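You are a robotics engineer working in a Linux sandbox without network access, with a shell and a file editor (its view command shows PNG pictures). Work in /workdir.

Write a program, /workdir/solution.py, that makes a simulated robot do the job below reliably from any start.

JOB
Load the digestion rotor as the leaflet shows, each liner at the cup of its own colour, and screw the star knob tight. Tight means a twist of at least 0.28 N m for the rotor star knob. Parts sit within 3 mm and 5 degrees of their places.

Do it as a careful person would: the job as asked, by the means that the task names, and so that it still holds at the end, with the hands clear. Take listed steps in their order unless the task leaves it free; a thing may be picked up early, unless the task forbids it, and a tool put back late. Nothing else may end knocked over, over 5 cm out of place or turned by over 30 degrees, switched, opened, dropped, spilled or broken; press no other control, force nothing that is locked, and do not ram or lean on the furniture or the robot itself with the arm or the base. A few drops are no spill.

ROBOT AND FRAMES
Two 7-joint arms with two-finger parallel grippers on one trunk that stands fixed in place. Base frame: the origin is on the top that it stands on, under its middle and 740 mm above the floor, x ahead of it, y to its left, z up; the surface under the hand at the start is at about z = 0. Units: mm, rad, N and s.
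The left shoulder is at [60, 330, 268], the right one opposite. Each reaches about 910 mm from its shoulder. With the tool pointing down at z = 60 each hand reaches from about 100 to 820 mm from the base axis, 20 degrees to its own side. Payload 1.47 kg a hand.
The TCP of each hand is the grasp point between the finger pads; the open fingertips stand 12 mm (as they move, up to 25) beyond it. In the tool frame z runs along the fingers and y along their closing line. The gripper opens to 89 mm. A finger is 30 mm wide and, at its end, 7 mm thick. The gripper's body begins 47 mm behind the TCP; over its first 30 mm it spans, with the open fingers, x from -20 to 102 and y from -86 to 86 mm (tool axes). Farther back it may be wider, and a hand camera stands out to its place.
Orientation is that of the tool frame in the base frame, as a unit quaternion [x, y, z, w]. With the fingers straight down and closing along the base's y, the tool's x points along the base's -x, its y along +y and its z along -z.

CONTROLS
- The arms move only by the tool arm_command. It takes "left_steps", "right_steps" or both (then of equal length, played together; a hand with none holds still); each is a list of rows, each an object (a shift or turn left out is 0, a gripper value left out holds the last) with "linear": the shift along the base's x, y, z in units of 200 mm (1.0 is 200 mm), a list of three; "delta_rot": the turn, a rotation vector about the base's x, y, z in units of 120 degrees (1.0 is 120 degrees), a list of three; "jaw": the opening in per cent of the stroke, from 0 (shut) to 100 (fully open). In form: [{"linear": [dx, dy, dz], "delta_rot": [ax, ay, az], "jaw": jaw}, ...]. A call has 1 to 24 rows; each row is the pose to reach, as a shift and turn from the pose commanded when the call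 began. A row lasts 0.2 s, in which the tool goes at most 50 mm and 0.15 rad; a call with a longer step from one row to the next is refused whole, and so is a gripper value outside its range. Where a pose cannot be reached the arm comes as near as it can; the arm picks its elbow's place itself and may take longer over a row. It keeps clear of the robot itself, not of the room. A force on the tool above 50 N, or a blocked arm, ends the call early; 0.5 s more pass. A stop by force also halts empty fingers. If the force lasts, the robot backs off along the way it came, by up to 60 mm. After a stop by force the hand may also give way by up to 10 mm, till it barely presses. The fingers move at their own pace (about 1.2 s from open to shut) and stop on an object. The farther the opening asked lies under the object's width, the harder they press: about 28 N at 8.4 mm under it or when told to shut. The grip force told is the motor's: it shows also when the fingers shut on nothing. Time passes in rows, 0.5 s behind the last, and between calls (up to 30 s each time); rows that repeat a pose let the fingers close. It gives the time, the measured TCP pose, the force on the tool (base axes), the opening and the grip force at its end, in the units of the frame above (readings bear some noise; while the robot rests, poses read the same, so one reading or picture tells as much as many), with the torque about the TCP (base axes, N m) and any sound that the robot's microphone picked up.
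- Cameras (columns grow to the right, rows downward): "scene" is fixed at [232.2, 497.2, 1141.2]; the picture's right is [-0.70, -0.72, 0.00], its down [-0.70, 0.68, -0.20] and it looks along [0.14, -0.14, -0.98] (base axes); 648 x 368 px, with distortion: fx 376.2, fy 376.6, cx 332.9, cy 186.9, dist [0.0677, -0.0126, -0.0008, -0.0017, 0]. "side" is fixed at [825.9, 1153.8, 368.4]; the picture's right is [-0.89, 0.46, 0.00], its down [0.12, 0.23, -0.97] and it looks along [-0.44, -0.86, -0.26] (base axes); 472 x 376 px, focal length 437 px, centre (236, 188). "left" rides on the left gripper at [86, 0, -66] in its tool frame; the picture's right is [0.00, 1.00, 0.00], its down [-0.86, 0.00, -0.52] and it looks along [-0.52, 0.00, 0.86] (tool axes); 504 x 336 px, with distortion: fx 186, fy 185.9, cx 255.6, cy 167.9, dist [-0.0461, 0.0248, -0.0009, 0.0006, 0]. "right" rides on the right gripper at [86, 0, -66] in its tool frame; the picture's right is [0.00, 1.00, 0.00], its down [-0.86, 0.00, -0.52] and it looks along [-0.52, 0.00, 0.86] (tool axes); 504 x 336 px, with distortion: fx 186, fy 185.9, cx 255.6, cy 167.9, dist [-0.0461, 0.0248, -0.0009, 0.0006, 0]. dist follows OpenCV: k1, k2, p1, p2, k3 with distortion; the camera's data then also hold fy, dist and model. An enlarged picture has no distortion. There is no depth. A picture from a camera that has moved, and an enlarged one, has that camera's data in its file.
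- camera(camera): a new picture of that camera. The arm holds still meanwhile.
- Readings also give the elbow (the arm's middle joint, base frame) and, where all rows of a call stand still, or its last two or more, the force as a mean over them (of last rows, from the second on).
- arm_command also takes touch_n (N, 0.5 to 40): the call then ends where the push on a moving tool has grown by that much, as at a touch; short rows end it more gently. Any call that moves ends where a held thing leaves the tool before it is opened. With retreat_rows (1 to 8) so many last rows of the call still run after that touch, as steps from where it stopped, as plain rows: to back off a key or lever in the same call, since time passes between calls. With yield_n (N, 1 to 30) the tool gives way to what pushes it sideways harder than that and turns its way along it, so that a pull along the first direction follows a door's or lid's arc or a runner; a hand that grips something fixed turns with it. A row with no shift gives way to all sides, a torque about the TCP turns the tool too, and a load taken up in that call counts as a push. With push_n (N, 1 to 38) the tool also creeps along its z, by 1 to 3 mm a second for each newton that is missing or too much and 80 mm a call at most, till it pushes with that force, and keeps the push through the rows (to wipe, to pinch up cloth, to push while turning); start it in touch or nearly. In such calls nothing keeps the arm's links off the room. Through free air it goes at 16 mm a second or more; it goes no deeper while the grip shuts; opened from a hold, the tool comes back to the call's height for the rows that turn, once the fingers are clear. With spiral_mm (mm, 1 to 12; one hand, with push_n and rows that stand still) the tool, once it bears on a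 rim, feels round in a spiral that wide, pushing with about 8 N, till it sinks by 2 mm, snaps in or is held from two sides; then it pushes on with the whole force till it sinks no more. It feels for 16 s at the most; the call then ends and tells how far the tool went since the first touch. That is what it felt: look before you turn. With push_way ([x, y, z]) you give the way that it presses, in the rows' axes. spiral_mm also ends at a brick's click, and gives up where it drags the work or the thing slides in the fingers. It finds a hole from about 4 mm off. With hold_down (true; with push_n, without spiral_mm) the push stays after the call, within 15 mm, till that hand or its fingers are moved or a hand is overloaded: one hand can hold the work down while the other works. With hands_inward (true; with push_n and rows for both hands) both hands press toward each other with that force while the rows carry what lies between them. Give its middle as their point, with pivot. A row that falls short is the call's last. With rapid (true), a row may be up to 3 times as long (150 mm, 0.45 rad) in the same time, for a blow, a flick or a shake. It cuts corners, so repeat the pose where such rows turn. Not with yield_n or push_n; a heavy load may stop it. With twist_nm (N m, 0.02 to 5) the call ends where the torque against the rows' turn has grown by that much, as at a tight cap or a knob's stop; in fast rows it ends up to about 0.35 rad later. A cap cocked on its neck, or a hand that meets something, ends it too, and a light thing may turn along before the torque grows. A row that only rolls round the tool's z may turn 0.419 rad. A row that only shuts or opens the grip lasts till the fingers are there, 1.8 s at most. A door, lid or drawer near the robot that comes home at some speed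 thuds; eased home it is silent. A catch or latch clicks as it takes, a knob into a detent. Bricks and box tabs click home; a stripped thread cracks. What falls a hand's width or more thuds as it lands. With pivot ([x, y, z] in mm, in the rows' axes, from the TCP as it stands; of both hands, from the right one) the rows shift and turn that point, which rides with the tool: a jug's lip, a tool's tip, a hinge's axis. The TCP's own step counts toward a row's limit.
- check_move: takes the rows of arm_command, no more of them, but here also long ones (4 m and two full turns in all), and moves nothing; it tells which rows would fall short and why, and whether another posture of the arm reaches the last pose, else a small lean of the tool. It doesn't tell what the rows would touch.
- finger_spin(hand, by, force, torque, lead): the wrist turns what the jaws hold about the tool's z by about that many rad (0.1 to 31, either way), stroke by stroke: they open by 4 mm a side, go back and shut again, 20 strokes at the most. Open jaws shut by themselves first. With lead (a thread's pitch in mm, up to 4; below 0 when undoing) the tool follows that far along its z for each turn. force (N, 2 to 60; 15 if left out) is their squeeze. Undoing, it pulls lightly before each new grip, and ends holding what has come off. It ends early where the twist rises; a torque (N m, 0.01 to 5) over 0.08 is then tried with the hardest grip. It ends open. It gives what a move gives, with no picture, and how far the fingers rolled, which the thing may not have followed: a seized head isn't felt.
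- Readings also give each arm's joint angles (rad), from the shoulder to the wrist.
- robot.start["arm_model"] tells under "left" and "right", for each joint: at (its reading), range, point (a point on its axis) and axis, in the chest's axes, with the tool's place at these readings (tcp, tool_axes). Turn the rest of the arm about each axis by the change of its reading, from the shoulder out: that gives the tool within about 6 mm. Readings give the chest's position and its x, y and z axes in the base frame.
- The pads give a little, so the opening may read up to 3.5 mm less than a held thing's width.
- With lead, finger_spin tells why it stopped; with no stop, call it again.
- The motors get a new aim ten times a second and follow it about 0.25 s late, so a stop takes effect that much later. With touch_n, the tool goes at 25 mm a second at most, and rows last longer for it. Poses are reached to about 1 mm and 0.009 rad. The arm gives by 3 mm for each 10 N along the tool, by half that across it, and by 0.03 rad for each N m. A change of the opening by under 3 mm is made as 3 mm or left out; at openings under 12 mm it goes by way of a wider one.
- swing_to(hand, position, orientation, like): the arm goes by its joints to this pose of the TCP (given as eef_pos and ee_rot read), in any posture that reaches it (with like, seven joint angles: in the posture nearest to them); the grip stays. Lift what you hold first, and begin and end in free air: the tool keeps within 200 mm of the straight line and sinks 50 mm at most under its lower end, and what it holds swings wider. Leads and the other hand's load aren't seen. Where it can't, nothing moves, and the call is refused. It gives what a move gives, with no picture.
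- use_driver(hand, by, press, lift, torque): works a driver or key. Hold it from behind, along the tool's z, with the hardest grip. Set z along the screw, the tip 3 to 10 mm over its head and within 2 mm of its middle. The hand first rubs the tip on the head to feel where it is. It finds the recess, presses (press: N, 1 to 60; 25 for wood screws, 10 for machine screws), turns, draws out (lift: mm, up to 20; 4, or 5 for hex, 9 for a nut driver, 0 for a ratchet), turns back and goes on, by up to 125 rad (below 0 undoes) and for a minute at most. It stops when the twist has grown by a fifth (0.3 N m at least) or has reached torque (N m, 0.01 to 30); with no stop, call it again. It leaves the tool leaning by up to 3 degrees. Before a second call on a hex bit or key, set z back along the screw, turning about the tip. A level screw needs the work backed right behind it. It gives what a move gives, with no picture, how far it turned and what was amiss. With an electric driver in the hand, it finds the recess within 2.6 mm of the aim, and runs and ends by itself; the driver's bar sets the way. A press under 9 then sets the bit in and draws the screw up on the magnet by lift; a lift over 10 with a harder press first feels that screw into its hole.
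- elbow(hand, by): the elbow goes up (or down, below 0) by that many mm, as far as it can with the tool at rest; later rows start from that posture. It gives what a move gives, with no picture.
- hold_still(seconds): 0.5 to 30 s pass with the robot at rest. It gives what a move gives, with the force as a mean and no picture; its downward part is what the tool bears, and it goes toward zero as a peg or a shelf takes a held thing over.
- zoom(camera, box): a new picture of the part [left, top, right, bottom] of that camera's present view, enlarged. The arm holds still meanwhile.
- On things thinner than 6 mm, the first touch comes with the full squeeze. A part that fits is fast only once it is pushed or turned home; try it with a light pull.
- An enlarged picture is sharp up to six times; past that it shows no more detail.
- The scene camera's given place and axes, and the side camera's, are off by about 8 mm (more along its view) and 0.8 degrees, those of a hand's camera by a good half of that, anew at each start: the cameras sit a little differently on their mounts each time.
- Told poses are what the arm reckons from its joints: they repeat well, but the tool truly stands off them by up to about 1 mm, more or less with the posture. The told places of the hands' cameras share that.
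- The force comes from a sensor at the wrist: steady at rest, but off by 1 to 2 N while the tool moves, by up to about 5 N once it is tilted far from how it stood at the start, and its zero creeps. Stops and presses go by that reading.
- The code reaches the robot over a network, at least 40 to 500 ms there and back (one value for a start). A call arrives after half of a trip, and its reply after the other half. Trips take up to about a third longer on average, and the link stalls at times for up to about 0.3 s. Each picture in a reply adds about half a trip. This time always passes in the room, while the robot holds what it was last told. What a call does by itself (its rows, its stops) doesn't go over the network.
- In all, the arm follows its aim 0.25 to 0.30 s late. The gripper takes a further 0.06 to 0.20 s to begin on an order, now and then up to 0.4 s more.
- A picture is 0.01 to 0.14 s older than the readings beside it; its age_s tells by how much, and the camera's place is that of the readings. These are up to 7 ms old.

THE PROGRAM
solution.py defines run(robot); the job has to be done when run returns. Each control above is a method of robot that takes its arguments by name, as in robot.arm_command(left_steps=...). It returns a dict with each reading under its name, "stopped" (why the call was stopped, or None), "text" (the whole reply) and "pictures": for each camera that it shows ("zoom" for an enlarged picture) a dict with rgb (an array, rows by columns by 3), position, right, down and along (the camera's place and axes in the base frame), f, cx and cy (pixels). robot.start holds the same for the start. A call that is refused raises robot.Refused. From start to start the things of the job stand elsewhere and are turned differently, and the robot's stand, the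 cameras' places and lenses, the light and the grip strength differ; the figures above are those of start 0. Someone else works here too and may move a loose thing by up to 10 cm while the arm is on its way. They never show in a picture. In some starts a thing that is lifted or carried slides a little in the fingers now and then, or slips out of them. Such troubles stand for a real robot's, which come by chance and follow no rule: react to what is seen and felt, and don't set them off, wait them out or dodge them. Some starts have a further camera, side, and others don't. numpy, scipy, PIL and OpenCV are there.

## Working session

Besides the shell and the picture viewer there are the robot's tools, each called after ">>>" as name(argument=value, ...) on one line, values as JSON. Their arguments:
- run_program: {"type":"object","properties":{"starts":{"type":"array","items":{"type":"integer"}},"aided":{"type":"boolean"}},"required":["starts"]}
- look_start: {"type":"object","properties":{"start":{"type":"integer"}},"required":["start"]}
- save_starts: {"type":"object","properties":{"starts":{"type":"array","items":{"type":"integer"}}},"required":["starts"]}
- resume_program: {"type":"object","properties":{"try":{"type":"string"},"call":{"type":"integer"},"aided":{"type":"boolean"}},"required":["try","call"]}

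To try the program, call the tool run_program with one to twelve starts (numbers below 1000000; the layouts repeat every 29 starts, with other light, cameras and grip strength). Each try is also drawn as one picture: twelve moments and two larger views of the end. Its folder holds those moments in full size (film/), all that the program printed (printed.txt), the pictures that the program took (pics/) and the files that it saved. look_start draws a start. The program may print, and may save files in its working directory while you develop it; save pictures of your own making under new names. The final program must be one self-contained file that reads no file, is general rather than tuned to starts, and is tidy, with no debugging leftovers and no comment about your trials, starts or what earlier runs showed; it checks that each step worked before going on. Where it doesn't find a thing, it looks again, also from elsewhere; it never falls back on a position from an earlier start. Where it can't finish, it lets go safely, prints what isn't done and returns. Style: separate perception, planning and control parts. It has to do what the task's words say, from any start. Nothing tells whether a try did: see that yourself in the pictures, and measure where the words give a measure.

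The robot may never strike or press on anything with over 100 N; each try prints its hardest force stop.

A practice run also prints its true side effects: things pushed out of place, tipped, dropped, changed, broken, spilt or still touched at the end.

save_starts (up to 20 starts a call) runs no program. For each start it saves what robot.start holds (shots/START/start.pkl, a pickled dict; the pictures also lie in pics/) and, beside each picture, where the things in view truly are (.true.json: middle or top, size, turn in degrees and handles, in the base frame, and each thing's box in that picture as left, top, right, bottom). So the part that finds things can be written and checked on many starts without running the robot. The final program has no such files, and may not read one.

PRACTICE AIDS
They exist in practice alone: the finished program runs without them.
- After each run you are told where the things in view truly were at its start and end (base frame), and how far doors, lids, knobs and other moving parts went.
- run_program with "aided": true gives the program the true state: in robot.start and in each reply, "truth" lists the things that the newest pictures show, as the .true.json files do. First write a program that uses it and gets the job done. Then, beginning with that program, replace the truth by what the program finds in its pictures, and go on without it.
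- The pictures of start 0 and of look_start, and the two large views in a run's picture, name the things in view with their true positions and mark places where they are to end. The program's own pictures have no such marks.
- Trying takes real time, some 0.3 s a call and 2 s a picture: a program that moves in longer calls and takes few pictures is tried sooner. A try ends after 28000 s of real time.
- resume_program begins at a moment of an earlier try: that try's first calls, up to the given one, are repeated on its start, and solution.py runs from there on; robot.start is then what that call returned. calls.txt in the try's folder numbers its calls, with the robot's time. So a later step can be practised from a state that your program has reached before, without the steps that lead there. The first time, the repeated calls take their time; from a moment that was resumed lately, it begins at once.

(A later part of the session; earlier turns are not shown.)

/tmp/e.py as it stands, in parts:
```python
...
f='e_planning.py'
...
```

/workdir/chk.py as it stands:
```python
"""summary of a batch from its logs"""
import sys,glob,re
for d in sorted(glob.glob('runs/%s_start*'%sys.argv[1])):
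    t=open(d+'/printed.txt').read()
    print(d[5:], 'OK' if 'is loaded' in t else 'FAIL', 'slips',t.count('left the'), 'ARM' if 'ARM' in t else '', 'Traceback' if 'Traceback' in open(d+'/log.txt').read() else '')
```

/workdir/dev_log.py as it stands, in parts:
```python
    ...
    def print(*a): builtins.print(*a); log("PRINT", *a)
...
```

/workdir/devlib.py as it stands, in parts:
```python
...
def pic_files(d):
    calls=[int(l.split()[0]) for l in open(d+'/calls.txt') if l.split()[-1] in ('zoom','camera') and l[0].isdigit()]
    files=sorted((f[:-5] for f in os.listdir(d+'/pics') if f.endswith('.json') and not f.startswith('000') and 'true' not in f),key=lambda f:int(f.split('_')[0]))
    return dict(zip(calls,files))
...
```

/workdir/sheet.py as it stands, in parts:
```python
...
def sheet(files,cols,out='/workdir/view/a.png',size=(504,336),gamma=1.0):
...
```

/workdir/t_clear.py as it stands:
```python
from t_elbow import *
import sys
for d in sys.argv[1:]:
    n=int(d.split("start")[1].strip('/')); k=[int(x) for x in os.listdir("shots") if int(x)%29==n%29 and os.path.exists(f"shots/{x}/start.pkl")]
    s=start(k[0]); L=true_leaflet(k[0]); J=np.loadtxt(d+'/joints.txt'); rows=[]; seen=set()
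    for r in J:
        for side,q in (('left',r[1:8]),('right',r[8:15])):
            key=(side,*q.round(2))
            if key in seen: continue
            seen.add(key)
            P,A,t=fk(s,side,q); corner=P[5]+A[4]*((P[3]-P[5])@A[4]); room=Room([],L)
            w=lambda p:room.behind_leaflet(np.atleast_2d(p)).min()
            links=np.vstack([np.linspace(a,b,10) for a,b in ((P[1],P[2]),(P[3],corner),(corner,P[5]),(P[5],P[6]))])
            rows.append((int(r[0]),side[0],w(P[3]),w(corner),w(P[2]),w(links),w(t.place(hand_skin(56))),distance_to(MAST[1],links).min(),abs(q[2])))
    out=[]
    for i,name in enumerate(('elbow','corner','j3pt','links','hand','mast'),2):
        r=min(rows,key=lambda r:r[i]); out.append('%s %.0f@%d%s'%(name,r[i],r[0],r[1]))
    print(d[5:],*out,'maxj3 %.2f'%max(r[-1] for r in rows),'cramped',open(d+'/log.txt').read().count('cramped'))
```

>>> run_program(starts=[321,322,323,324,325,326,327,328,329,330,331,332])

```text
start 321: the program ran to its end; ended at 711 s after 457 calls; force stops 0; side effects: none; picture: runs/069_start321/film.png
truly, at the start (base frame, mm): digestion rotor middle [339.0, 198.0, 84.0], turned -135.0 degrees; pressure sleeve middle [267.0, 48.0, 42.0], turned 168.0 degrees; red banded liner middle [271.0, -95.0, 52.0], turned 158.0 degrees; liner lid middle [272.0, 341.0, 14.0], turned 38.0 degrees; pressure sleeve middle [301.0, 503.0, 42.0], turned -25.0 degrees; yellow banded liner middle [217.0, 104.0, 52.0], turned -4.0 degrees; liner lid middle [507.0, 274.0, 14.0], turned 132.0 degrees; pressure sleeve middle [445.0, 303.0, 42.0], turned -81.0 degrees; green banded liner middle [317.0, -45.0, 52.0], turned 24.0 degrees; liner lid middle [163.0, 254.0, 14.0], turned -144.0 degrees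; pressure sleeve middle [526.0, 426.0, 42.0], turned 159.0 degrees; blue banded liner middle [106.0, 193.0, 52.0], turned -5.0 degrees; liner lid middle [24.0, -95.0, 14.0], turned 34.0 degrees; rotor clamping cross middle [721.0, 415.0, 15.0], turned 31.0 degrees; rotor star knob middle [142.0, -45.0, 11.0], turned -79.0 degrees; leaflet middle [558.0, 2.0, 133.0], turned -134.0 degrees
truly, at the end (base frame, mm): digestion rotor middle [339.0, 197.0, 84.0], turned -136.0 degrees; pressure sleeve middle [338.0, 142.0, 56.0], turned 117.0 degrees; red banded liner middle [339.0, 253.0, 66.0], turned -75.0 degrees; liner lid middle [339.0, 253.0, 124.0], turned 58.0 degrees; pressure sleeve middle [395.0, 197.0, 56.0], turned -86.0 degrees; yellow banded liner middle [283.0, 198.0, 66.0], turned -96.0 degrees; liner lid middle [283.0, 198.0, 124.0], turned 11.0 degrees; pressure sleeve middle [339.0, 253.0, 56.0], turned -1.0 degrees; green banded liner middle [339.0, 141.0, 66.0], turned 20.0 degrees; liner lid middle [395.0, 197.0, 124.0], turned -95.0 degrees; pressure sleeve middle [283.0, 198.0, 56.0], turned -1.0 degrees; blue banded liner middle [396.0, 197.0, 66.0], turned 46.0 degrees; liner lid middle [339.0, 141.0, 124.0], turned 34.0 degrees; rotor clamping cross middle [339.0, 198.0, 138.0], turned 44.0 degrees; rotor star knob middle [339.0, 197.0, 164.0], turned -34.0 degrees
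The rotor is loaded and the knob tightened to 0.46 N m.
real 688 s, cpu 41 s, calls 457

start 322: the program ran to its end; ended at 835 s after 445 calls; force stops 0; side effects: none; picture: runs/069_start322/film.png
truly, at the start (base frame, mm): digestion rotor middle [339.0, 198.0, 84.0], turned -135.0 degrees; pressure sleeve middle [319.0, 436.0, 42.0], turned 86.0 degrees; red banded liner middle [193.0, -14.0, 52.0], turned 94.0 degrees; liner lid middle [399.0, 346.0, 14.0], turned 152.0 degrees; pressure sleeve middle [387.0, 481.0, 42.0], turned -102.0 degrees; yellow banded liner middle [269.0, 50.0, 52.0], turned 16.0 degrees; liner lid middle [142.0, 196.0, 14.0], turned 92.0 degrees; pressure sleeve middle [487.0, 340.0, 42.0], turned -98.0 degrees; green banded liner middle [335.0, 18.0, 52.0], turned 132.0 degrees; liner lid middle [396.0, 51.0, 14.0], turned 94.0 degrees; pressure sleeve middle [523.0, 266.0, 42.0], turned -66.0 degrees; blue banded liner middle [161.0, 68.0, 52.0], turned 166.0 degrees; liner lid middle [457.0, 116.0, 14.0], turned -74.0 degrees; rotor clamping cross middle [631.0, 401.0, 15.0], turned -18.0 degrees; rotor star knob middle [107.0, -77.0, 11.0], turned -36.0 degrees; leaflet middle [540.0, -17.0, 133.0], turned -133.0 degrees
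truly, at the end (base frame, mm): digestion rotor middle [339.0, 198.0, 84.0], turned -135.0 degrees; pressure sleeve middle [396.0, 198.0, 56.0], turned 66.0 degrees; red banded liner middle [339.0, 254.0, 66.0], turned -136.0 degrees; liner lid middle [340.0, 141.0, 124.0], turned 122.0 degrees; pressure sleeve middle [340.0, 142.0, 56.0], turned 138.0 degrees; yellow banded liner middle [283.0, 198.0, 66.0], turned -72.0 degrees; liner lid middle [396.0, 198.0, 124.0], turned 131.0 degrees; pressure sleeve middle [339.0, 254.0, 56.0], turned -8.0 degrees; green banded liner middle [340.0, 141.0, 66.0], turned 125.0 degrees; liner lid middle [283.0, 198.0, 124.0], turned -6.0 degrees; pressure sleeve middle [283.0, 198.0, 56.0], turned 164.0 degrees; blue banded liner middle [396.0, 198.0, 66.0], turned -145.0 degrees; liner lid middle [339.0, 254.0, 124.0], turned -65.0 degrees; rotor clamping cross middle [340.0, 197.0, 138.0], turned -45.0 degrees; rotor star knob middle [339.0, 198.0, 164.0], turned 48.0 degrees
The rotor is loaded and the knob tightened to 0.45 N m.
real 714 s, cpu 42 s, calls 445

start 323: the program ran to its end; ended at 880 s after 475 calls; force stops 0; side effects: none; picture: runs/069_start323/film.png
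truly, at the start (base frame, mm): digestion rotor middle [263.0, 273.0, 84.0], turned 152.0 degrees; pressure sleeve middle [559.0, 261.0, 42.0], turned 129.0 degrees; red banded liner middle [95.0, -30.0, 52.0], turned 14.0 degrees; liner lid middle [455.0, 187.0, 14.0], turned -34.0 degrees; pressure sleeve middle [481.0, 125.0, 42.0], turned -132.0 degrees; yellow banded liner middle [140.0, 132.0, 52.0], turned 84.0 degrees; liner lid middle [489.0, 237.0, 14.0], turned -40.0 degrees; pressure sleeve middle [414.0, 477.0, 42.0], turned -141.0 degrees; green banded liner middle [277.0, -21.0, 52.0], turned -131.0 degrees; liner lid middle [402.0, 68.0, 14.0], turned -89.0 degrees; pressure sleeve middle [345.0, 119.0, 42.0], turned 149.0 degrees; blue banded liner middle [175.0, 21.0, 52.0], turned -97.0 degrees; liner lid middle [204.0, 83.0, 14.0], turned -169.0 degrees; rotor clamping cross middle [502.0, 378.0, 15.0], turned 25.0 degrees; rotor star knob middle [158.0, -89.0, 11.0], turned -35.0 degrees; leaflet middle [487.0, -63.0, 133.0], turned -135.0 degrees
truly, at the end (base frame, mm): digestion rotor middle [263.0, 272.0, 84.0], turned 151.0 degrees; pressure sleeve middle [317.0, 288.0, 56.0], turned 156.0 degrees; red banded liner middle [317.0, 288.0, 66.0], turned 33.0 degrees; liner lid middle [248.0, 326.0, 124.0], turned 13.0 degrees; pressure sleeve middle [210.0, 256.0, 56.0], turned 95.0 degrees; yellow banded liner middle [247.0, 326.0, 66.0], turned -132.0 degrees; liner lid middle [317.0, 288.0, 124.0], turned -34.0 degrees; pressure sleeve middle [279.0, 219.0, 56.0], turned 136.0 degrees; green banded liner middle [210.0, 256.0, 66.0], turned 142.0 degrees; liner lid middle [279.0, 218.0, 124.0], turned -66.0 degrees; pressure sleeve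 middle [247.0, 326.0, 56.0], turned -104.0 degrees; blue banded liner middle [279.0, 219.0, 66.0], turned -64.0 degrees; liner lid middle [210.0, 256.0, 124.0], turned 168.0 degrees; rotor clamping cross middle [264.0, 272.0, 138.0], turned -28.0 degrees; rotor star knob middle [263.0, 272.0, 164.0], turned 64.0 degrees
lid at the green cup: the part is no longer where it was
The rotor is loaded and the knob tightened to 0.49 N m.
real 806 s, cpu 72 s, calls 475

start 324: the program ran to its end; ended at 974 s after 574 calls; force stops 0; side effects: none; picture: runs/069_start324/film.png
truly, at the start (base frame, mm): digestion rotor middle [273.0, 273.0, 84.0], turned -37.0 degrees; pressure sleeve middle [444.0, 191.0, 42.0], turned -41.0 degrees; red banded liner middle [299.0, -135.0, 52.0], turned 17.0 degrees; liner lid middle [495.0, 394.0, 14.0], turned 142.0 degrees; pressure sleeve middle [394.0, 420.0, 42.0], turned -157.0 degrees; yellow banded liner middle [230.0, 16.0, 52.0], turned -136.0 degrees; liner lid middle [414.0, 100.0, 14.0], turned 135.0 degrees; pressure sleeve middle [476.0, 303.0, 42.0], turned -126.0 degrees; green banded liner middle [341.0, 24.0, 52.0], turned 2.0 degrees; liner lid middle [366.0, 147.0, 14.0], turned -35.0 degrees; pressure sleeve middle [736.0, 240.0, 42.0], turned 134.0 degrees; blue banded liner middle [182.0, -25.0, 52.0], turned 49.0 degrees; liner lid middle [117.0, 193.0, 14.0], turned -104.0 degrees; rotor clamping cross middle [760.0, 418.0, 15.0], turned 116.0 degrees; rotor star knob middle [162.0, -134.0, 11.0], turned 6.0 degrees; leaflet middle [547.0, 14.0, 133.0], turned -137.0 degrees
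truly, at the end (base frame, mm): digestion rotor middle [273.0, 273.0, 84.0], turned -38.0 degrees; pressure sleeve middle [218.0, 265.0, 56.0], turned -143.0 degrees; red banded liner middle [217.0, 265.0, 66.0], turned 114.0 degrees; liner lid middle [281.0, 217.0, 124.0], turned 99.0 degrees; pressure sleeve middle [266.0, 328.0, 56.0], turned -109.0 degrees; yellow banded liner middle [280.0, 217.0, 66.0], turned -12.0 degrees; liner lid middle [217.0, 265.0, 124.0], turned 140.0 degrees; pressure sleeve middle [280.0, 217.0, 56.0], turned 160.0 degrees; green banded liner middle [329.0, 280.0, 66.0], turned 133.0 degrees; liner lid middle [266.0, 328.0, 124.0], turned 27.0 degrees; pressure sleeve middle [329.0, 280.0, 56.0], turned 109.0 degrees; blue banded liner middle [266.0, 328.0, 66.0], turned -110.0 degrees; liner lid middle [329.0, 280.0, 124.0], turned -51.0 degrees; rotor clamping cross middle [273.0, 272.0, 138.0], turned -127.0 degrees; rotor star knob middle [273.0, 273.0, 164.0], turned 77.0 degrees
liner at the yellow cup: a move was stopped: stopped in row 5 (left hand): the held thing left the tool; the commanded pose is now the measured one
liner at the green cup: a move was stopped: stopped in row 4 (left hand): the held thing left the tool; the commanded pose is now the measured one
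The rotor is loaded and the knob tightened to 0.44 N m.
real 906 s, cpu 100 s, calls 574

start 325: the program ran to its end; ended at 725 s after 455 calls; force stops 0; side effects: none; picture: runs/069_start325/film.png
truly, at the start (base frame, mm): digestion rotor middle [333.0, 281.0, 84.0], turned -4.0 degrees; pressure sleeve middle [94.0, 245.0, 42.0], turned 168.0 degrees; red banded liner middle [402.0, 52.0, 52.0], turned -44.0 degrees; liner lid middle [201.0, 568.0, 14.0], turned 46.0 degrees; pressure sleeve middle [166.0, 312.0, 42.0], turned -7.0 degrees; yellow banded liner middle [337.0, 112.0, 52.0], turned -136.0 degrees; liner lid middle [163.0, 227.0, 14.0], turned 8.0 degrees; pressure sleeve middle [258.0, 460.0, 42.0], turned -120.0 degrees; green banded liner middle [405.0, 137.0, 52.0], turned -53.0 degrees; liner lid middle [71.0, 154.0, 14.0], turned 60.0 degrees; pressure sleeve middle [510.0, 554.0, 42.0], turned -63.0 degrees; blue banded liner middle [268.0, 60.0, 52.0], turned -174.0 degrees; liner lid middle [457.0, -62.0, 14.0], turned 103.0 degrees; rotor clamping cross middle [248.0, 680.0, 15.0], turned -89.0 degrees; rotor star knob middle [230.0, -28.0, 11.0], turned -87.0 degrees; weighing paper box middle [628.0, -320.0, 25.0], turned -84.0 degrees
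truly, at the end (base frame, mm): digestion rotor middle [332.0, 280.0, 84.0], turned -5.0 degrees; pressure sleeve middle [375.0, 316.0, 56.0], turned -112.0 degrees; red banded liner middle [288.0, 244.0, 66.0], turned -107.0 degrees; liner lid middle [296.0, 323.0, 124.0], turned 56.0 degrees; pressure sleeve middle [369.0, 237.0, 56.0], turned -18.0 degrees; yellow banded liner middle [369.0, 238.0, 66.0], turned -107.0 degrees; liner lid middle [369.0, 237.0, 124.0], turned 37.0 degrees; pressure sleeve middle [289.0, 244.0, 56.0], turned 80.0 degrees; green banded liner middle [375.0, 316.0, 66.0], turned -16.0 degrees; liner lid middle [375.0, 316.0, 124.0], turned 129.0 degrees; pressure sleeve middle [296.0, 324.0, 56.0], turned -4.0 degrees; blue banded liner middle [296.0, 323.0, 66.0], turned -14.0 degrees; liner lid middle [289.0, 244.0, 124.0], turned 63.0 degrees; rotor clamping cross middle [333.0, 280.0, 138.0], turned 175.0 degrees; rotor star knob middle [332.0, 280.0, 164.0], turned -14.0 degrees
The rotor is loaded and the knob tightened to 0.46 N m.
real 662 s, cpu 46 s, calls 455

start 326: the program ran to its end; ended at 816 s after 468 calls; force stops 0; side effects: none; picture: runs/069_start326/film.png
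truly, at the start (base frame, mm): digestion rotor middle [316.0, 218.0, 84.0], turned -134.0 degrees; pressure sleeve middle [475.0, 258.0, 42.0], turned -18.0 degrees; red banded liner middle [244.0, -77.0, 52.0], turned -40.0 degrees; liner lid middle [144.0, 202.0, 14.0], turned 0.0 degrees; pressure sleeve middle [495.0, 583.0, 42.0], turned 145.0 degrees; yellow banded liner middle [398.0, 52.0, 52.0], turned -145.0 degrees; liner lid middle [564.0, 216.0, 14.0], turned -47.0 degrees; pressure sleeve middle [526.0, 378.0, 42.0], turned -127.0 degrees; green banded liner middle [268.0, 60.0, 52.0], turned -161.0 degrees; liner lid middle [453.0, 359.0, 14.0], turned -137.0 degrees; pressure sleeve middle [297.0, 415.0, 42.0], turned 116.0 degrees; blue banded liner middle [210.0, 23.0, 52.0], turned -2.0 degrees; liner lid middle [19.0, 174.0, 14.0], turned 29.0 degrees; rotor clamping cross middle [636.0, 459.0, 15.0], turned -139.0 degrees; rotor star knob middle [160.0, 97.0, 11.0], turned 82.0 degrees; leaflet middle [591.0, 27.0, 133.0], turned -133.0 degrees
truly, at the end (base frame, mm): digestion rotor middle [316.0, 218.0, 84.0], turned -135.0 degrees; pressure sleeve middle [260.0, 217.0, 56.0], turned -149.0 degrees; red banded liner middle [316.0, 274.0, 66.0], turned 81.0 degrees; liner lid middle [316.0, 162.0, 124.0], turned 30.0 degrees; pressure sleeve middle [316.0, 274.0, 56.0], turned -156.0 degrees; yellow banded liner middle [260.0, 217.0, 66.0], turned 113.0 degrees; liner lid middle [316.0, 274.0, 124.0], turned -38.0 degrees; pressure sleeve middle [316.0, 162.0, 56.0], turned 152.0 degrees; green banded liner middle [316.0, 162.0, 66.0], turned -163.0 degrees; liner lid middle [260.0, 217.0, 124.0], turned 103.0 degrees; pressure sleeve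 middle [372.0, 218.0, 56.0], turned 96.0 degrees; blue banded liner middle [371.0, 218.0, 66.0], turned 37.0 degrees; liner lid middle [371.0, 218.0, 124.0], turned 129.0 degrees; rotor clamping cross middle [316.0, 218.0, 138.0], turned -135.0 degrees; rotor star knob middle [316.0, 218.0, 164.0], turned 140.0 degrees
The rotor is loaded and the knob tightened to 0.46 N m.
real 727 s, cpu 42 s, calls 468

start 327: the program ran to its end; ended at 762 s after 488 calls; force stops 0; side effects: none; picture: runs/069_start327/film.png
truly, at the start (base frame, mm): digestion rotor middle [348.0, 206.0, 84.0], turned -131.0 degrees; pressure sleeve middle [118.0, 213.0, 42.0], turned -32.0 degrees; red banded liner middle [194.0, -61.0, 52.0], turned -132.0 degrees; liner lid middle [665.0, 344.0, 14.0], turned -56.0 degrees; pressure sleeve middle [557.0, 395.0, 42.0], turned -90.0 degrees; yellow banded liner middle [232.0, 129.0, 52.0], turned -71.0 degrees; liner lid middle [324.0, 31.0, 14.0], turned -73.0 degrees; pressure sleeve middle [401.0, 413.0, 42.0], turned -140.0 degrees; green banded liner middle [247.0, 20.0, 52.0], turned 179.0 degrees; liner lid middle [56.0, 157.0, 14.0], turned -169.0 degrees; pressure sleeve middle [409.0, 62.0, 42.0], turned -27.0 degrees; blue banded liner middle [135.0, 83.0, 52.0], turned -71.0 degrees; liner lid middle [313.0, -44.0, 14.0], turned -142.0 degrees; rotor clamping cross middle [738.0, 529.0, 15.0], turned -93.0 degrees; rotor star knob middle [45.0, -79.0, 11.0], turned 40.0 degrees; leaflet middle [553.0, 2.0, 133.0], turned -133.0 degrees
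truly, at the end (base frame, mm): digestion rotor middle [348.0, 206.0, 84.0], turned -131.0 degrees; pressure sleeve middle [405.0, 209.0, 56.0], turned 11.0 degrees; red banded liner middle [344.0, 262.0, 66.0], turned 4.0 degrees; liner lid middle [293.0, 202.0, 124.0], turned -152.0 degrees; pressure sleeve middle [345.0, 262.0, 56.0], turned -7.0 degrees; yellow banded liner middle [293.0, 203.0, 66.0], turned -167.0 degrees; liner lid middle [345.0, 262.0, 124.0], turned 10.0 degrees; pressure sleeve middle [293.0, 203.0, 56.0], turned 64.0 degrees; green banded liner middle [352.0, 151.0, 66.0], turned -180.0 degrees; liner lid middle [404.0, 209.0, 124.0], turned -126.0 degrees; pressure sleeve middle [352.0, 151.0, 56.0], turned -24.0 degrees; blue banded liner middle [405.0, 209.0, 66.0], turned -21.0 degrees; liner lid middle [352.0, 150.0, 124.0], turned -99.0 degrees; rotor clamping cross middle [348.0, 206.0, 138.0], turned 138.0 degrees; rotor star knob middle [348.0, 206.0, 164.0], turned 94.0 degrees
The rotor is loaded and the knob tightened to 0.46 N m.
real 680 s, cpu 44 s, calls 488

start 328: the program ran to its end; ended at 868 s after 541 calls; force stops 0; side effects: none; picture: runs/069_start328/film.png
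truly, at the start (base frame, mm): digestion rotor middle [308.0, 208.0, 84.0], turned -147.0 degrees; pressure sleeve middle [565.0, 362.0, 42.0], turned -98.0 degrees; red banded liner middle [275.0, -99.0, 52.0], turned 28.0 degrees; liner lid middle [460.0, 517.0, 14.0], turned -128.0 degrees; pressure sleeve middle [453.0, 329.0, 42.0], turned 44.0 degrees; yellow banded liner middle [251.0, 24.0, 52.0], turned -151.0 degrees; liner lid middle [458.0, 121.0, 14.0], turned -163.0 degrees; pressure sleeve middle [661.0, 366.0, 42.0], turned 56.0 degrees; green banded liner middle [183.0, -18.0, 52.0], turned 132.0 degrees; liner lid middle [500.0, 267.0, 14.0], turned -18.0 degrees; pressure sleeve middle [591.0, 244.0, 42.0], turned -125.0 degrees; blue banded liner middle [75.0, 69.0, 52.0], turned 107.0 degrees; liner lid middle [148.0, 107.0, 14.0], turned 155.0 degrees; rotor clamping cross middle [628.0, 541.0, 15.0], turned 156.0 degrees; rotor star knob middle [89.0, -160.0, 11.0], turned -6.0 degrees; leaflet middle [557.0, 0.0, 133.0], turned -135.0 degrees
truly, at the end (base frame, mm): digestion rotor middle [308.0, 208.0, 84.0], turned -148.0 degrees; pressure sleeve middle [253.0, 220.0, 56.0], turned 101.0 degrees; red banded liner middle [320.0, 262.0, 66.0], turned 67.0 degrees; liner lid middle [253.0, 220.0, 124.0], turned 69.0 degrees; pressure sleeve middle [321.0, 262.0, 56.0], turned 123.0 degrees; yellow banded liner middle [253.0, 220.0, 66.0], turned 117.0 degrees; liner lid middle [321.0, 262.0, 124.0], turned -145.0 degrees; pressure sleeve middle [296.0, 153.0, 56.0], turned -36.0 degrees; green banded liner middle [296.0, 152.0, 66.0], turned 138.0 degrees; liner lid middle [297.0, 152.0, 124.0], turned -50.0 degrees; pressure sleeve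 middle [363.0, 195.0, 56.0], turned -126.0 degrees; blue banded liner middle [363.0, 195.0, 66.0], turned 177.0 degrees; liner lid middle [364.0, 195.0, 124.0], turned -156.0 degrees; rotor clamping cross middle [309.0, 208.0, 138.0], turned 122.0 degrees; rotor star knob middle [308.0, 208.0, 164.0], turned 24.0 degrees
The rotor is loaded and the knob tightened to 0.50 N m.
real 784 s, cpu 61 s, calls 541

start 329: the program ran to its end; ended at 841 s after 502 calls; force stops 0; side effects: none; picture: runs/069_start329/film.png
truly, at the start (base frame, mm): digestion rotor middle [268.0, -314.0, 84.0], turned -85.0 degrees; pressure sleeve middle [55.0, -191.0, 42.0], turned -14.0 degrees; red banded liner middle [516.0, -553.0, 52.0], turned 91.0 degrees; liner lid middle [480.0, 27.0, 14.0], turned 24.0 degrees; pressure sleeve middle [441.0, -254.0, 42.0], turned -38.0 degrees; yellow banded liner middle [327.0, -488.0, 52.0], turned -135.0 degrees; liner lid middle [119.0, -125.0, 14.0], turned 67.0 degrees; pressure sleeve middle [402.0, -151.0, 42.0], turned -97.0 degrees; green banded liner middle [408.0, -521.0, 52.0], turned -70.0 degrees; liner lid middle [407.0, -408.0, 14.0], turned -27.0 degrees; pressure sleeve middle [222.0, -75.0, 42.0], turned 65.0 degrees; blue banded liner middle [246.0, -536.0, 52.0], turned -107.0 degrees; liner lid middle [244.0, -605.0, 14.0], turned 75.0 degrees; rotor clamping cross middle [142.0, 82.0, 15.0], turned -20.0 degrees; rotor star knob middle [448.0, -665.0, 11.0], turned 23.0 degrees; leaflet middle [592.0, -295.0, 133.0], turned -92.0 degrees
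truly, at the end (base frame, mm): digestion rotor middle [268.0, -314.0, 84.0], turned -85.0 degrees; pressure sleeve middle [225.0, -278.0, 56.0], turned 16.0 degrees; red banded liner middle [225.0, -278.0, 66.0], turned 151.0 degrees; liner lid middle [232.0, -356.0, 124.0], turned -96.0 degrees; pressure sleeve middle [311.0, -350.0, 56.0], turned -79.0 degrees; yellow banded liner middle [232.0, -356.0, 66.0], turned 139.0 degrees; liner lid middle [311.0, -349.0, 124.0], turned -15.0 degrees; pressure sleeve middle [304.0, -271.0, 56.0], turned -107.0 degrees; green banded liner middle [311.0, -349.0, 66.0], turned -51.0 degrees; liner lid middle [304.0, -271.0, 124.0], turned 4.0 degrees; pressure sleeve middle [233.0, -356.0, 56.0], turned -94.0 degrees; blue banded liner middle [304.0, -271.0, 66.0], turned -48.0 degrees; liner lid middle [225.0, -277.0, 124.0], turned -165.0 degrees; rotor clamping cross middle [268.0, -314.0, 138.0], turned -86.0 degrees; rotor star knob middle [268.0, -314.0, 164.0], turned 130.0 degrees
knob: the hand fell short of its goal
The rotor is loaded and the knob tightened to 0.48 N m.
real 776 s, cpu 81 s, calls 502

start 330: the program ran to its end; ended at 806 s after 476 calls; force stops 0; side effects: none; picture: runs/069_start330/film.png
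truly, at the start (base frame, mm): digestion rotor middle [339.0, 173.0, 84.0], turned -136.0 degrees; pressure sleeve middle [519.0, 282.0, 42.0], turned -72.0 degrees; red banded liner middle [283.0, -123.0, 52.0], turned -7.0 degrees; liner lid middle [413.0, 410.0, 14.0], turned 63.0 degrees; pressure sleeve middle [473.0, 444.0, 42.0], turned -34.0 degrees; yellow banded liner middle [258.0, 58.0, 52.0], turned -120.0 degrees; liner lid middle [193.0, 393.0, 14.0], turned -107.0 degrees; pressure sleeve middle [399.0, 599.0, 42.0], turned 139.0 degrees; green banded liner middle [302.0, -15.0, 52.0], turned 84.0 degrees; liner lid middle [469.0, 225.0, 14.0], turned -36.0 degrees; pressure sleeve middle [449.0, 357.0, 42.0], turned -52.0 degrees; blue banded liner middle [68.0, 70.0, 52.0], turned 94.0 degrees; liner lid middle [45.0, 158.0, 14.0], turned 100.0 degrees; rotor clamping cross middle [635.0, 462.0, 15.0], turned 161.0 degrees; rotor star knob middle [239.0, -71.0, 11.0], turned 163.0 degrees; leaflet middle [562.0, 5.0, 133.0], turned -132.0 degrees
truly, at the end (base frame, mm): digestion rotor middle [339.0, 172.0, 84.0], turned -136.0 degrees; pressure sleeve middle [337.0, 116.0, 56.0], turned -153.0 degrees; red banded liner middle [340.0, 229.0, 66.0], turned 109.0 degrees; liner lid middle [340.0, 229.0, 124.0], turned 82.0 degrees; pressure sleeve middle [395.0, 171.0, 56.0], turned -56.0 degrees; yellow banded liner middle [283.0, 174.0, 66.0], turned 150.0 degrees; liner lid middle [395.0, 171.0, 124.0], turned -158.0 degrees; pressure sleeve middle [283.0, 173.0, 56.0], turned -53.0 degrees; green banded liner middle [337.0, 116.0, 66.0], turned 83.0 degrees; liner lid middle [283.0, 174.0, 124.0], turned -138.0 degrees; pressure sleeve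 middle [340.0, 229.0, 56.0], turned 27.0 degrees; blue banded liner middle [395.0, 171.0, 66.0], turned 161.0 degrees; liner lid middle [337.0, 116.0, 124.0], turned 119.0 degrees; rotor clamping cross middle [339.0, 172.0, 138.0], turned 133.0 degrees; rotor star knob middle [339.0, 172.0, 164.0], turned -139.0 degrees
The rotor is loaded and the knob tightened to 0.46 N m.
real 695 s, cpu 43 s, calls 476

start 331: the simulator could not run this start; take another

start 332: the program ran to its end; ended at 812 s after 483 calls; force stops 0; side effects: none; picture: runs/069_start332/film.png
truly, at the start (base frame, mm): digestion rotor middle [184.0, 174.0, 84.0], turned -47.0 degrees; pressure sleeve middle [436.0, 273.0, 42.0], turned -38.0 degrees; red banded liner middle [231.0, -88.0, 52.0], turned -71.0 degrees; liner lid middle [347.0, 413.0, 14.0], turned -135.0 degrees; pressure sleeve middle [334.0, 248.0, 42.0], turned -47.0 degrees; yellow banded liner middle [157.0, -48.0, 52.0], turned -114.0 degrees; liner lid middle [386.0, 98.0, 14.0], turned 175.0 degrees; pressure sleeve middle [372.0, 319.0, 42.0], turned -129.0 degrees; green banded liner middle [308.0, -9.0, 52.0], turned 38.0 degrees; liner lid middle [168.0, -135.0, 14.0], turned -97.0 degrees; pressure sleeve middle [584.0, 238.0, 42.0], turned -116.0 degrees; blue banded liner middle [85.0, 39.0, 52.0], turned 34.0 degrees; liner lid middle [242.0, 10.0, 14.0], turned -77.0 degrees; rotor clamping cross middle [554.0, 485.0, 15.0], turned -64.0 degrees; rotor star knob middle [97.0, -104.0, 11.0], turned 11.0 degrees; leaflet middle [500.0, -44.0, 133.0], turned -133.0 degrees
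truly, at the end (base frame, mm): digestion rotor middle [184.0, 174.0, 84.0], turned -47.0 degrees; pressure sleeve middle [239.0, 171.0, 56.0], turned -61.0 degrees; red banded liner middle [128.0, 176.0, 66.0], turned -177.0 degrees; liner lid middle [240.0, 172.0, 124.0], turned 173.0 degrees; pressure sleeve middle [186.0, 230.0, 56.0], turned 29.0 degrees; yellow banded liner middle [182.0, 118.0, 66.0], turned -97.0 degrees; liner lid middle [128.0, 175.0, 124.0], turned 110.0 degrees; pressure sleeve middle [128.0, 176.0, 56.0], turned 28.0 degrees; green banded liner middle [239.0, 172.0, 66.0], turned 68.0 degrees; liner lid middle [182.0, 118.0, 124.0], turned -100.0 degrees; pressure sleeve middle [182.0, 118.0, 56.0], turned -160.0 degrees; blue banded liner middle [186.0, 230.0, 66.0], turned -108.0 degrees; liner lid middle [186.0, 230.0, 124.0], turned -9.0 degrees; rotor clamping cross middle [184.0, 174.0, 138.0], turned -137.0 degrees; rotor star knob middle [184.0, 174.0, 164.0], turned 38.0 degrees
cross: a move was stopped: stopped in row 4 (left hand): the held thing left the tool; the commanded pose is now the measured one
The rotor is loaded and the knob tightened to 0.47 N m.
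real 755 s, cpu 71 s, calls 483
```

```bash
cd /workdir && python3 chk.py 069; python3 t_clear.py runs/069_start3{2,30,32}* 2>&1 | tail -12; grep -n -B14 -A16 "fell short" runs/069_start329/log.txt | cut -c1-220 | tail -50; grep -l "fell short" runs/0[56]*/printed.txt | xargs grep -H "fell short"
```

```text
069_start321 OK slips 0  
069_start322 OK slips 0  
069_start323 OK slips 0  
069_start324 OK slips 2  
069_start325 OK slips 0  
069_start326 OK slips 0  
069_start327 OK slips 0  
069_start328 OK slips 0  
069_start329 OK slips 0  
069_start330 OK slips 0  
069_start332 OK slips 1  
069_start321 elbow 232@1r corner 228@1r j3pt 229@1r links 147@5r hand 20@194l mast 102@285l maxj3 0.92 cramped 1
069_start322 elbow 249@1r corner 250@1r j3pt 257@1r links 143@254l hand 23@252l mast 127@344l maxj3 0.66 cramped 1
069_start323 elbow 216@1r corner 216@1r j3pt 217@1r links 114@59l hand 22@59l mast 112@221l maxj3 0.65 cramped 1
069_start324 elbow 183@1r corner 183@1r j3pt 185@1r links 76@128l hand 20@126l mast 133@46l maxj3 0.70 cramped 1
069_start325 elbow 483@255l corner 435@50l j3pt 513@255l links 99@50l hand 30@50l mast 145@278l maxj3 1.07 cramped 2
069_start326 elbow 254@1r corner 255@1r j3pt 260@1r links 141@270l hand 21@270l mast 107@315l maxj3 0.69 cramped 1
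069_start327 elbow 237@1r corner 234@1r j3pt 235@1r links 135@136l hand 20@136l mast 76@384l maxj3 1.16 cramped 1
069_start328 elbow 141@398r corner 157@398r j3pt 121@398r links 113@410r hand 25@144l mast 111@239l maxj3 0.80 cramped 5
069_start329 elbow 443@1l corner 407@180r j3pt 420@1l links 98@180r hand 28@157r mast 56@447r maxj3 0.93 cramped 11
069_start330 elbow 250@1r corner 247@1r j3pt 248@1r links 135@7r hand 37@185l mast 106@230l maxj3 0.70 cramped 3
069_start332 elbow 235@1r corner 234@1r j3pt 244@1r links 115@132l hand 26@132l mast 132@156l maxj3 0.70 cramped 1
441-398 arrived right [ 0.21 -1.01 -0.1   2.78 -0.07  1.38 -1.23] 
442-399 held 0.96 shift [ 0.71  0.01 -0.47] turn [0.07 0.1  0.72] gap 41.50
443-399    pic 94
444-399 measure rotor 0.82 shift [0.36 0.33 0.79] top [0.36 0.33 0.79] tilt 0.00
445-399    pic 95
446-401 held 0.96 shift [0.09 0.01 0.34] turn [ 0.1   0.09 -0.08] gap 41.50
447-401    pic 96
448-401 measure rotor 0.84 shift [-0.24  0.09  0.3 ] top [-0.24  0.09  0.3 ] tilt 0.00
449-401    pic 97
450-401   off [-0.13  0.42 48.74] 0.37 [ 0.21 -1.   -0.09  2.77 -0.07  1.38 -1.22]
451-404     [call 404 arm_command] stopped in row 10 (right hand): the force on the tool changed by as much as was asked; the commanded pose now lies on the row's line, as far along as the tool got 
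452-404   down True short -0.96 [ 0.13 -0.71  7.84] [-0.4 -1.1  0. ] 41.50
453-405   twisted [ 1.97 -1.8   7.64] [  2.8 -13.7   5.7]
454-407 TRACE 
455:407 PRINT knob: the hand fell short of its goal
456-410 knob off axis [  1.51  -1.58 161.06]
457-410 measure knob 0.88 [-0.46  0.22  0.43] 161.39 1.09
458-410    pic 98
459-410   coloured True
460-410   seated knob [-0.24 -2.17  8.06] 0.00
461-411 knob off axis [  1.53  -1.49 160.85]
462-411 measure knob 0.85 [ 0.02  0.09 -0.22] 161.17 1.09
463-411    pic 99
464-411   coloured True
465-411 wrench 3.77 161.17
466-415     [call 415 elbow] None 
467-415 elbow raised 70.00 15.52 [ 0.14 -0.99 -0.04  2.68 -0.04  1.45 -1.9 ]
468-415 arrived right [ 0.14 -0.99 -0.04  2.68 -0.04  1.45 -1.9 ] 
469-420 gripped 42.00 23.8 [-1.6 -1.1  0.8]
470-421   turned 3.77 3.77 0.90 [0.36 0.09 0.29] 41.50 [2.  2.6 0.2] [ 0.16 -0.03  0.04] [0.03 0.  ]
471-425 gripped 42.00 23.7 [-1.7 -1.   0.7]
runs/053_start175/printed.txt:knob: the hand fell short of its goal
runs/066_start310/printed.txt:knob: the hand fell short of its goal
runs/069_start329/printed.txt:knob: the hand fell short of its goal
```

```bash
cd /workdir && grep -h "twisted" runs/06[259]*/log.txt | awk '{$1="";print}' | sort | head -50; sed -n '/def insert/,/def line_up/p' src/i_job.py; python3 - <<'E'
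from devlib import *
d='runs/069_start329'; f=pic_files(d)
import os
print([l for l in open(d+'/calls.txt')][400:410])
sheet([f'{d}/pics/{f[c]}.png' for c in sorted(f) if 399<=c<=411][:4],2)
E
grep -E "^40[3-8] " runs/069_start329/joints.txt
```

```text
 twisted [ 0.03 -0.75 8.44] [ 1.5 -2. 4. ]
 twisted [ 0.13 -0.81 8.58] [-1.2 -3.2 3.9]
 twisted [ 0.16 -1.33 7.72] [-1.4 -0.8 4.2]
 twisted [ 0.36 -0.92 8.33] [-1.5 -1.7 6.5]
 twisted [ 0.47 -0.34 8.6 ] [5.2 1.7 2.1]
 twisted [ 0.52 -0.58 7.75] [-3.1 -1.8 3.4]
 twisted [ 0.86 -0.06 8.76] [4.9 3.3 3.9]
 twisted [ 1.01 -0.37 8.31] [ 0.1 -0.6 5.2]
 twisted [ 1.36 -1.39 6.9 ] [-0.5 -4.9 3.2]
 twisted [ 1.97 -1.8 7.64] [ 2.8 -13.7 5.7]
 twisted [-0.06 -1.13 7.52] [-8.9 -1.7 7. ]
 twisted [-0.07 -0.56 7.82] [-3.1 -2.9 4.6]
 twisted [-0.07 0.03 8.14] [0.3 3.8 4.3]
 twisted [-0.12 0.18 7.71] [-4.5 0.8 4.1]
 twisted [-0.14 -0.54 7.85] [-2.9 1.6 4.4]
 twisted [-0.16 0.84 8.17] [-3.7 4.6 5.3]
 twisted [-0.37 0.57 9.06] [0.3 5.8 5.2]
 twisted [-0.37 0.77 9.17] [-1.9 8.9 3.1]
 twisted [-0.43 0.73 8.34] [-0.6 4.3 4.8]
 twisted [-0.46 -0.02 8.77] [-1.2 1. 4.4]
 twisted [-0.48 -0.78 8.01] [ 1.5 -7.2 3.4]
 twisted [-0.64 -0.55 8.73] [0.1 5.6 4.1]
 twisted [-0.67 1.2 9.33] [4.1 7.7 3.6]
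 twisted [-0.83 0.81 8.85] [-2.9 4.8 5.6]
 twisted [-0.87 -1.43 8.01] [-4.9 -8.4 4.9]
 twisted [-1.01 0.57 8.34] [-5. 3.2 4.6]
 twisted [-1.28 0.04 8.39] [-0.2 6. 4.5]
 twisted [-1.5 0.11 8.39] [-5.3 4. 4.1]
 twisted [-1.67 0.67 8.85] [-0.6 3. 2.3]
 twisted [-1.94 0.59 8.28] [-5.9 7.8 3.6]
 twisted [0.38 0.54 7.97] [-1.3 0.2 2.4]
 twisted [0.4 0.47 8.11] [-1.5 0.3 2.7]
 twisted [0.72 1.5 7.91] [2.2 4.3 2.5]
 twisted [1.04 0.03 9.07] [4. 1.5 4.7]
    def insert(self, seat):
        """Takes the held part to its seat, lowers it by feel, and lets go."""
        bench, hand = self.bench, self.hand
        place = self.line_up(seat)
        over_seat = self.lower(seat, place @ hand.held.pose.inverse())
        if seat.kind is KNOB:
            # The thread is started before the fingers open, so that the knob stays on.
            turnable = free_turns(hand.arm, bench.room(), hand.tool)[1] * KNOB_STEP
            hand.twist(max(turnable, -4.5), axis=place.p, push_n=5.0)
            log("  twisted", hand.load.pose.p - place.p, hand.read("contact_force"))
        pose = hand.load.pose.raised(0.0 if seat.kind is KNOB else -over_seat)
        bench.loaded[seat] = replace(hand.held, pose=bench.rotor.pose.inverse() @ pose)
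        hand.release()
        hand.move(hand.tool.raised(max(70.0, OVER_ROTOR + 25 - hand.tool.p[2])), 20.0)

    def line_up(self, seat):
['401 645.7 s zoom\n', '402 646.2 s check_move\n', '403 647.7 s arm_command\n', '404 650.4 s arm_command\n', '405 653.7 s arm_command\n', '406 655.9 s arm_command\n', '407 657.8 s arm_command\n', '408 659.2 s arm_command\n', '409 659.4 s camera\n', '410 659.7 s zoom\n']
403 0.138 -0.607 0.079 1.573 0.059 2.18 -0.112 0.202 -1.011 -0.105 2.85 -0.084 1.297 -1.223
404 0.138 -0.607 0.079 1.573 0.059 2.18 -0.112 0.201 -1.0 -0.11 2.887 -0.089 1.251 -1.223
405 0.138 -0.607 0.08 1.573 0.059 2.18 -0.112 -0.564 -1.159 0.553 2.859 0.494 1.393 1.337
406 0.138 -0.607 0.079 1.573 0.061 2.18 -0.112 -0.565 -1.155 0.553 2.859 0.494 1.393 1.337
407 0.138 -0.607 0.079 1.573 0.059 2.18 -0.112 -0.597 -1.152 0.443 2.679 0.396 1.564 1.346
408 0.138 -0.607 0.079 1.573 0.059 2.18 -0.112 -0.597 -1.152 0.443 2.681 0.396 1.564 1.346
```

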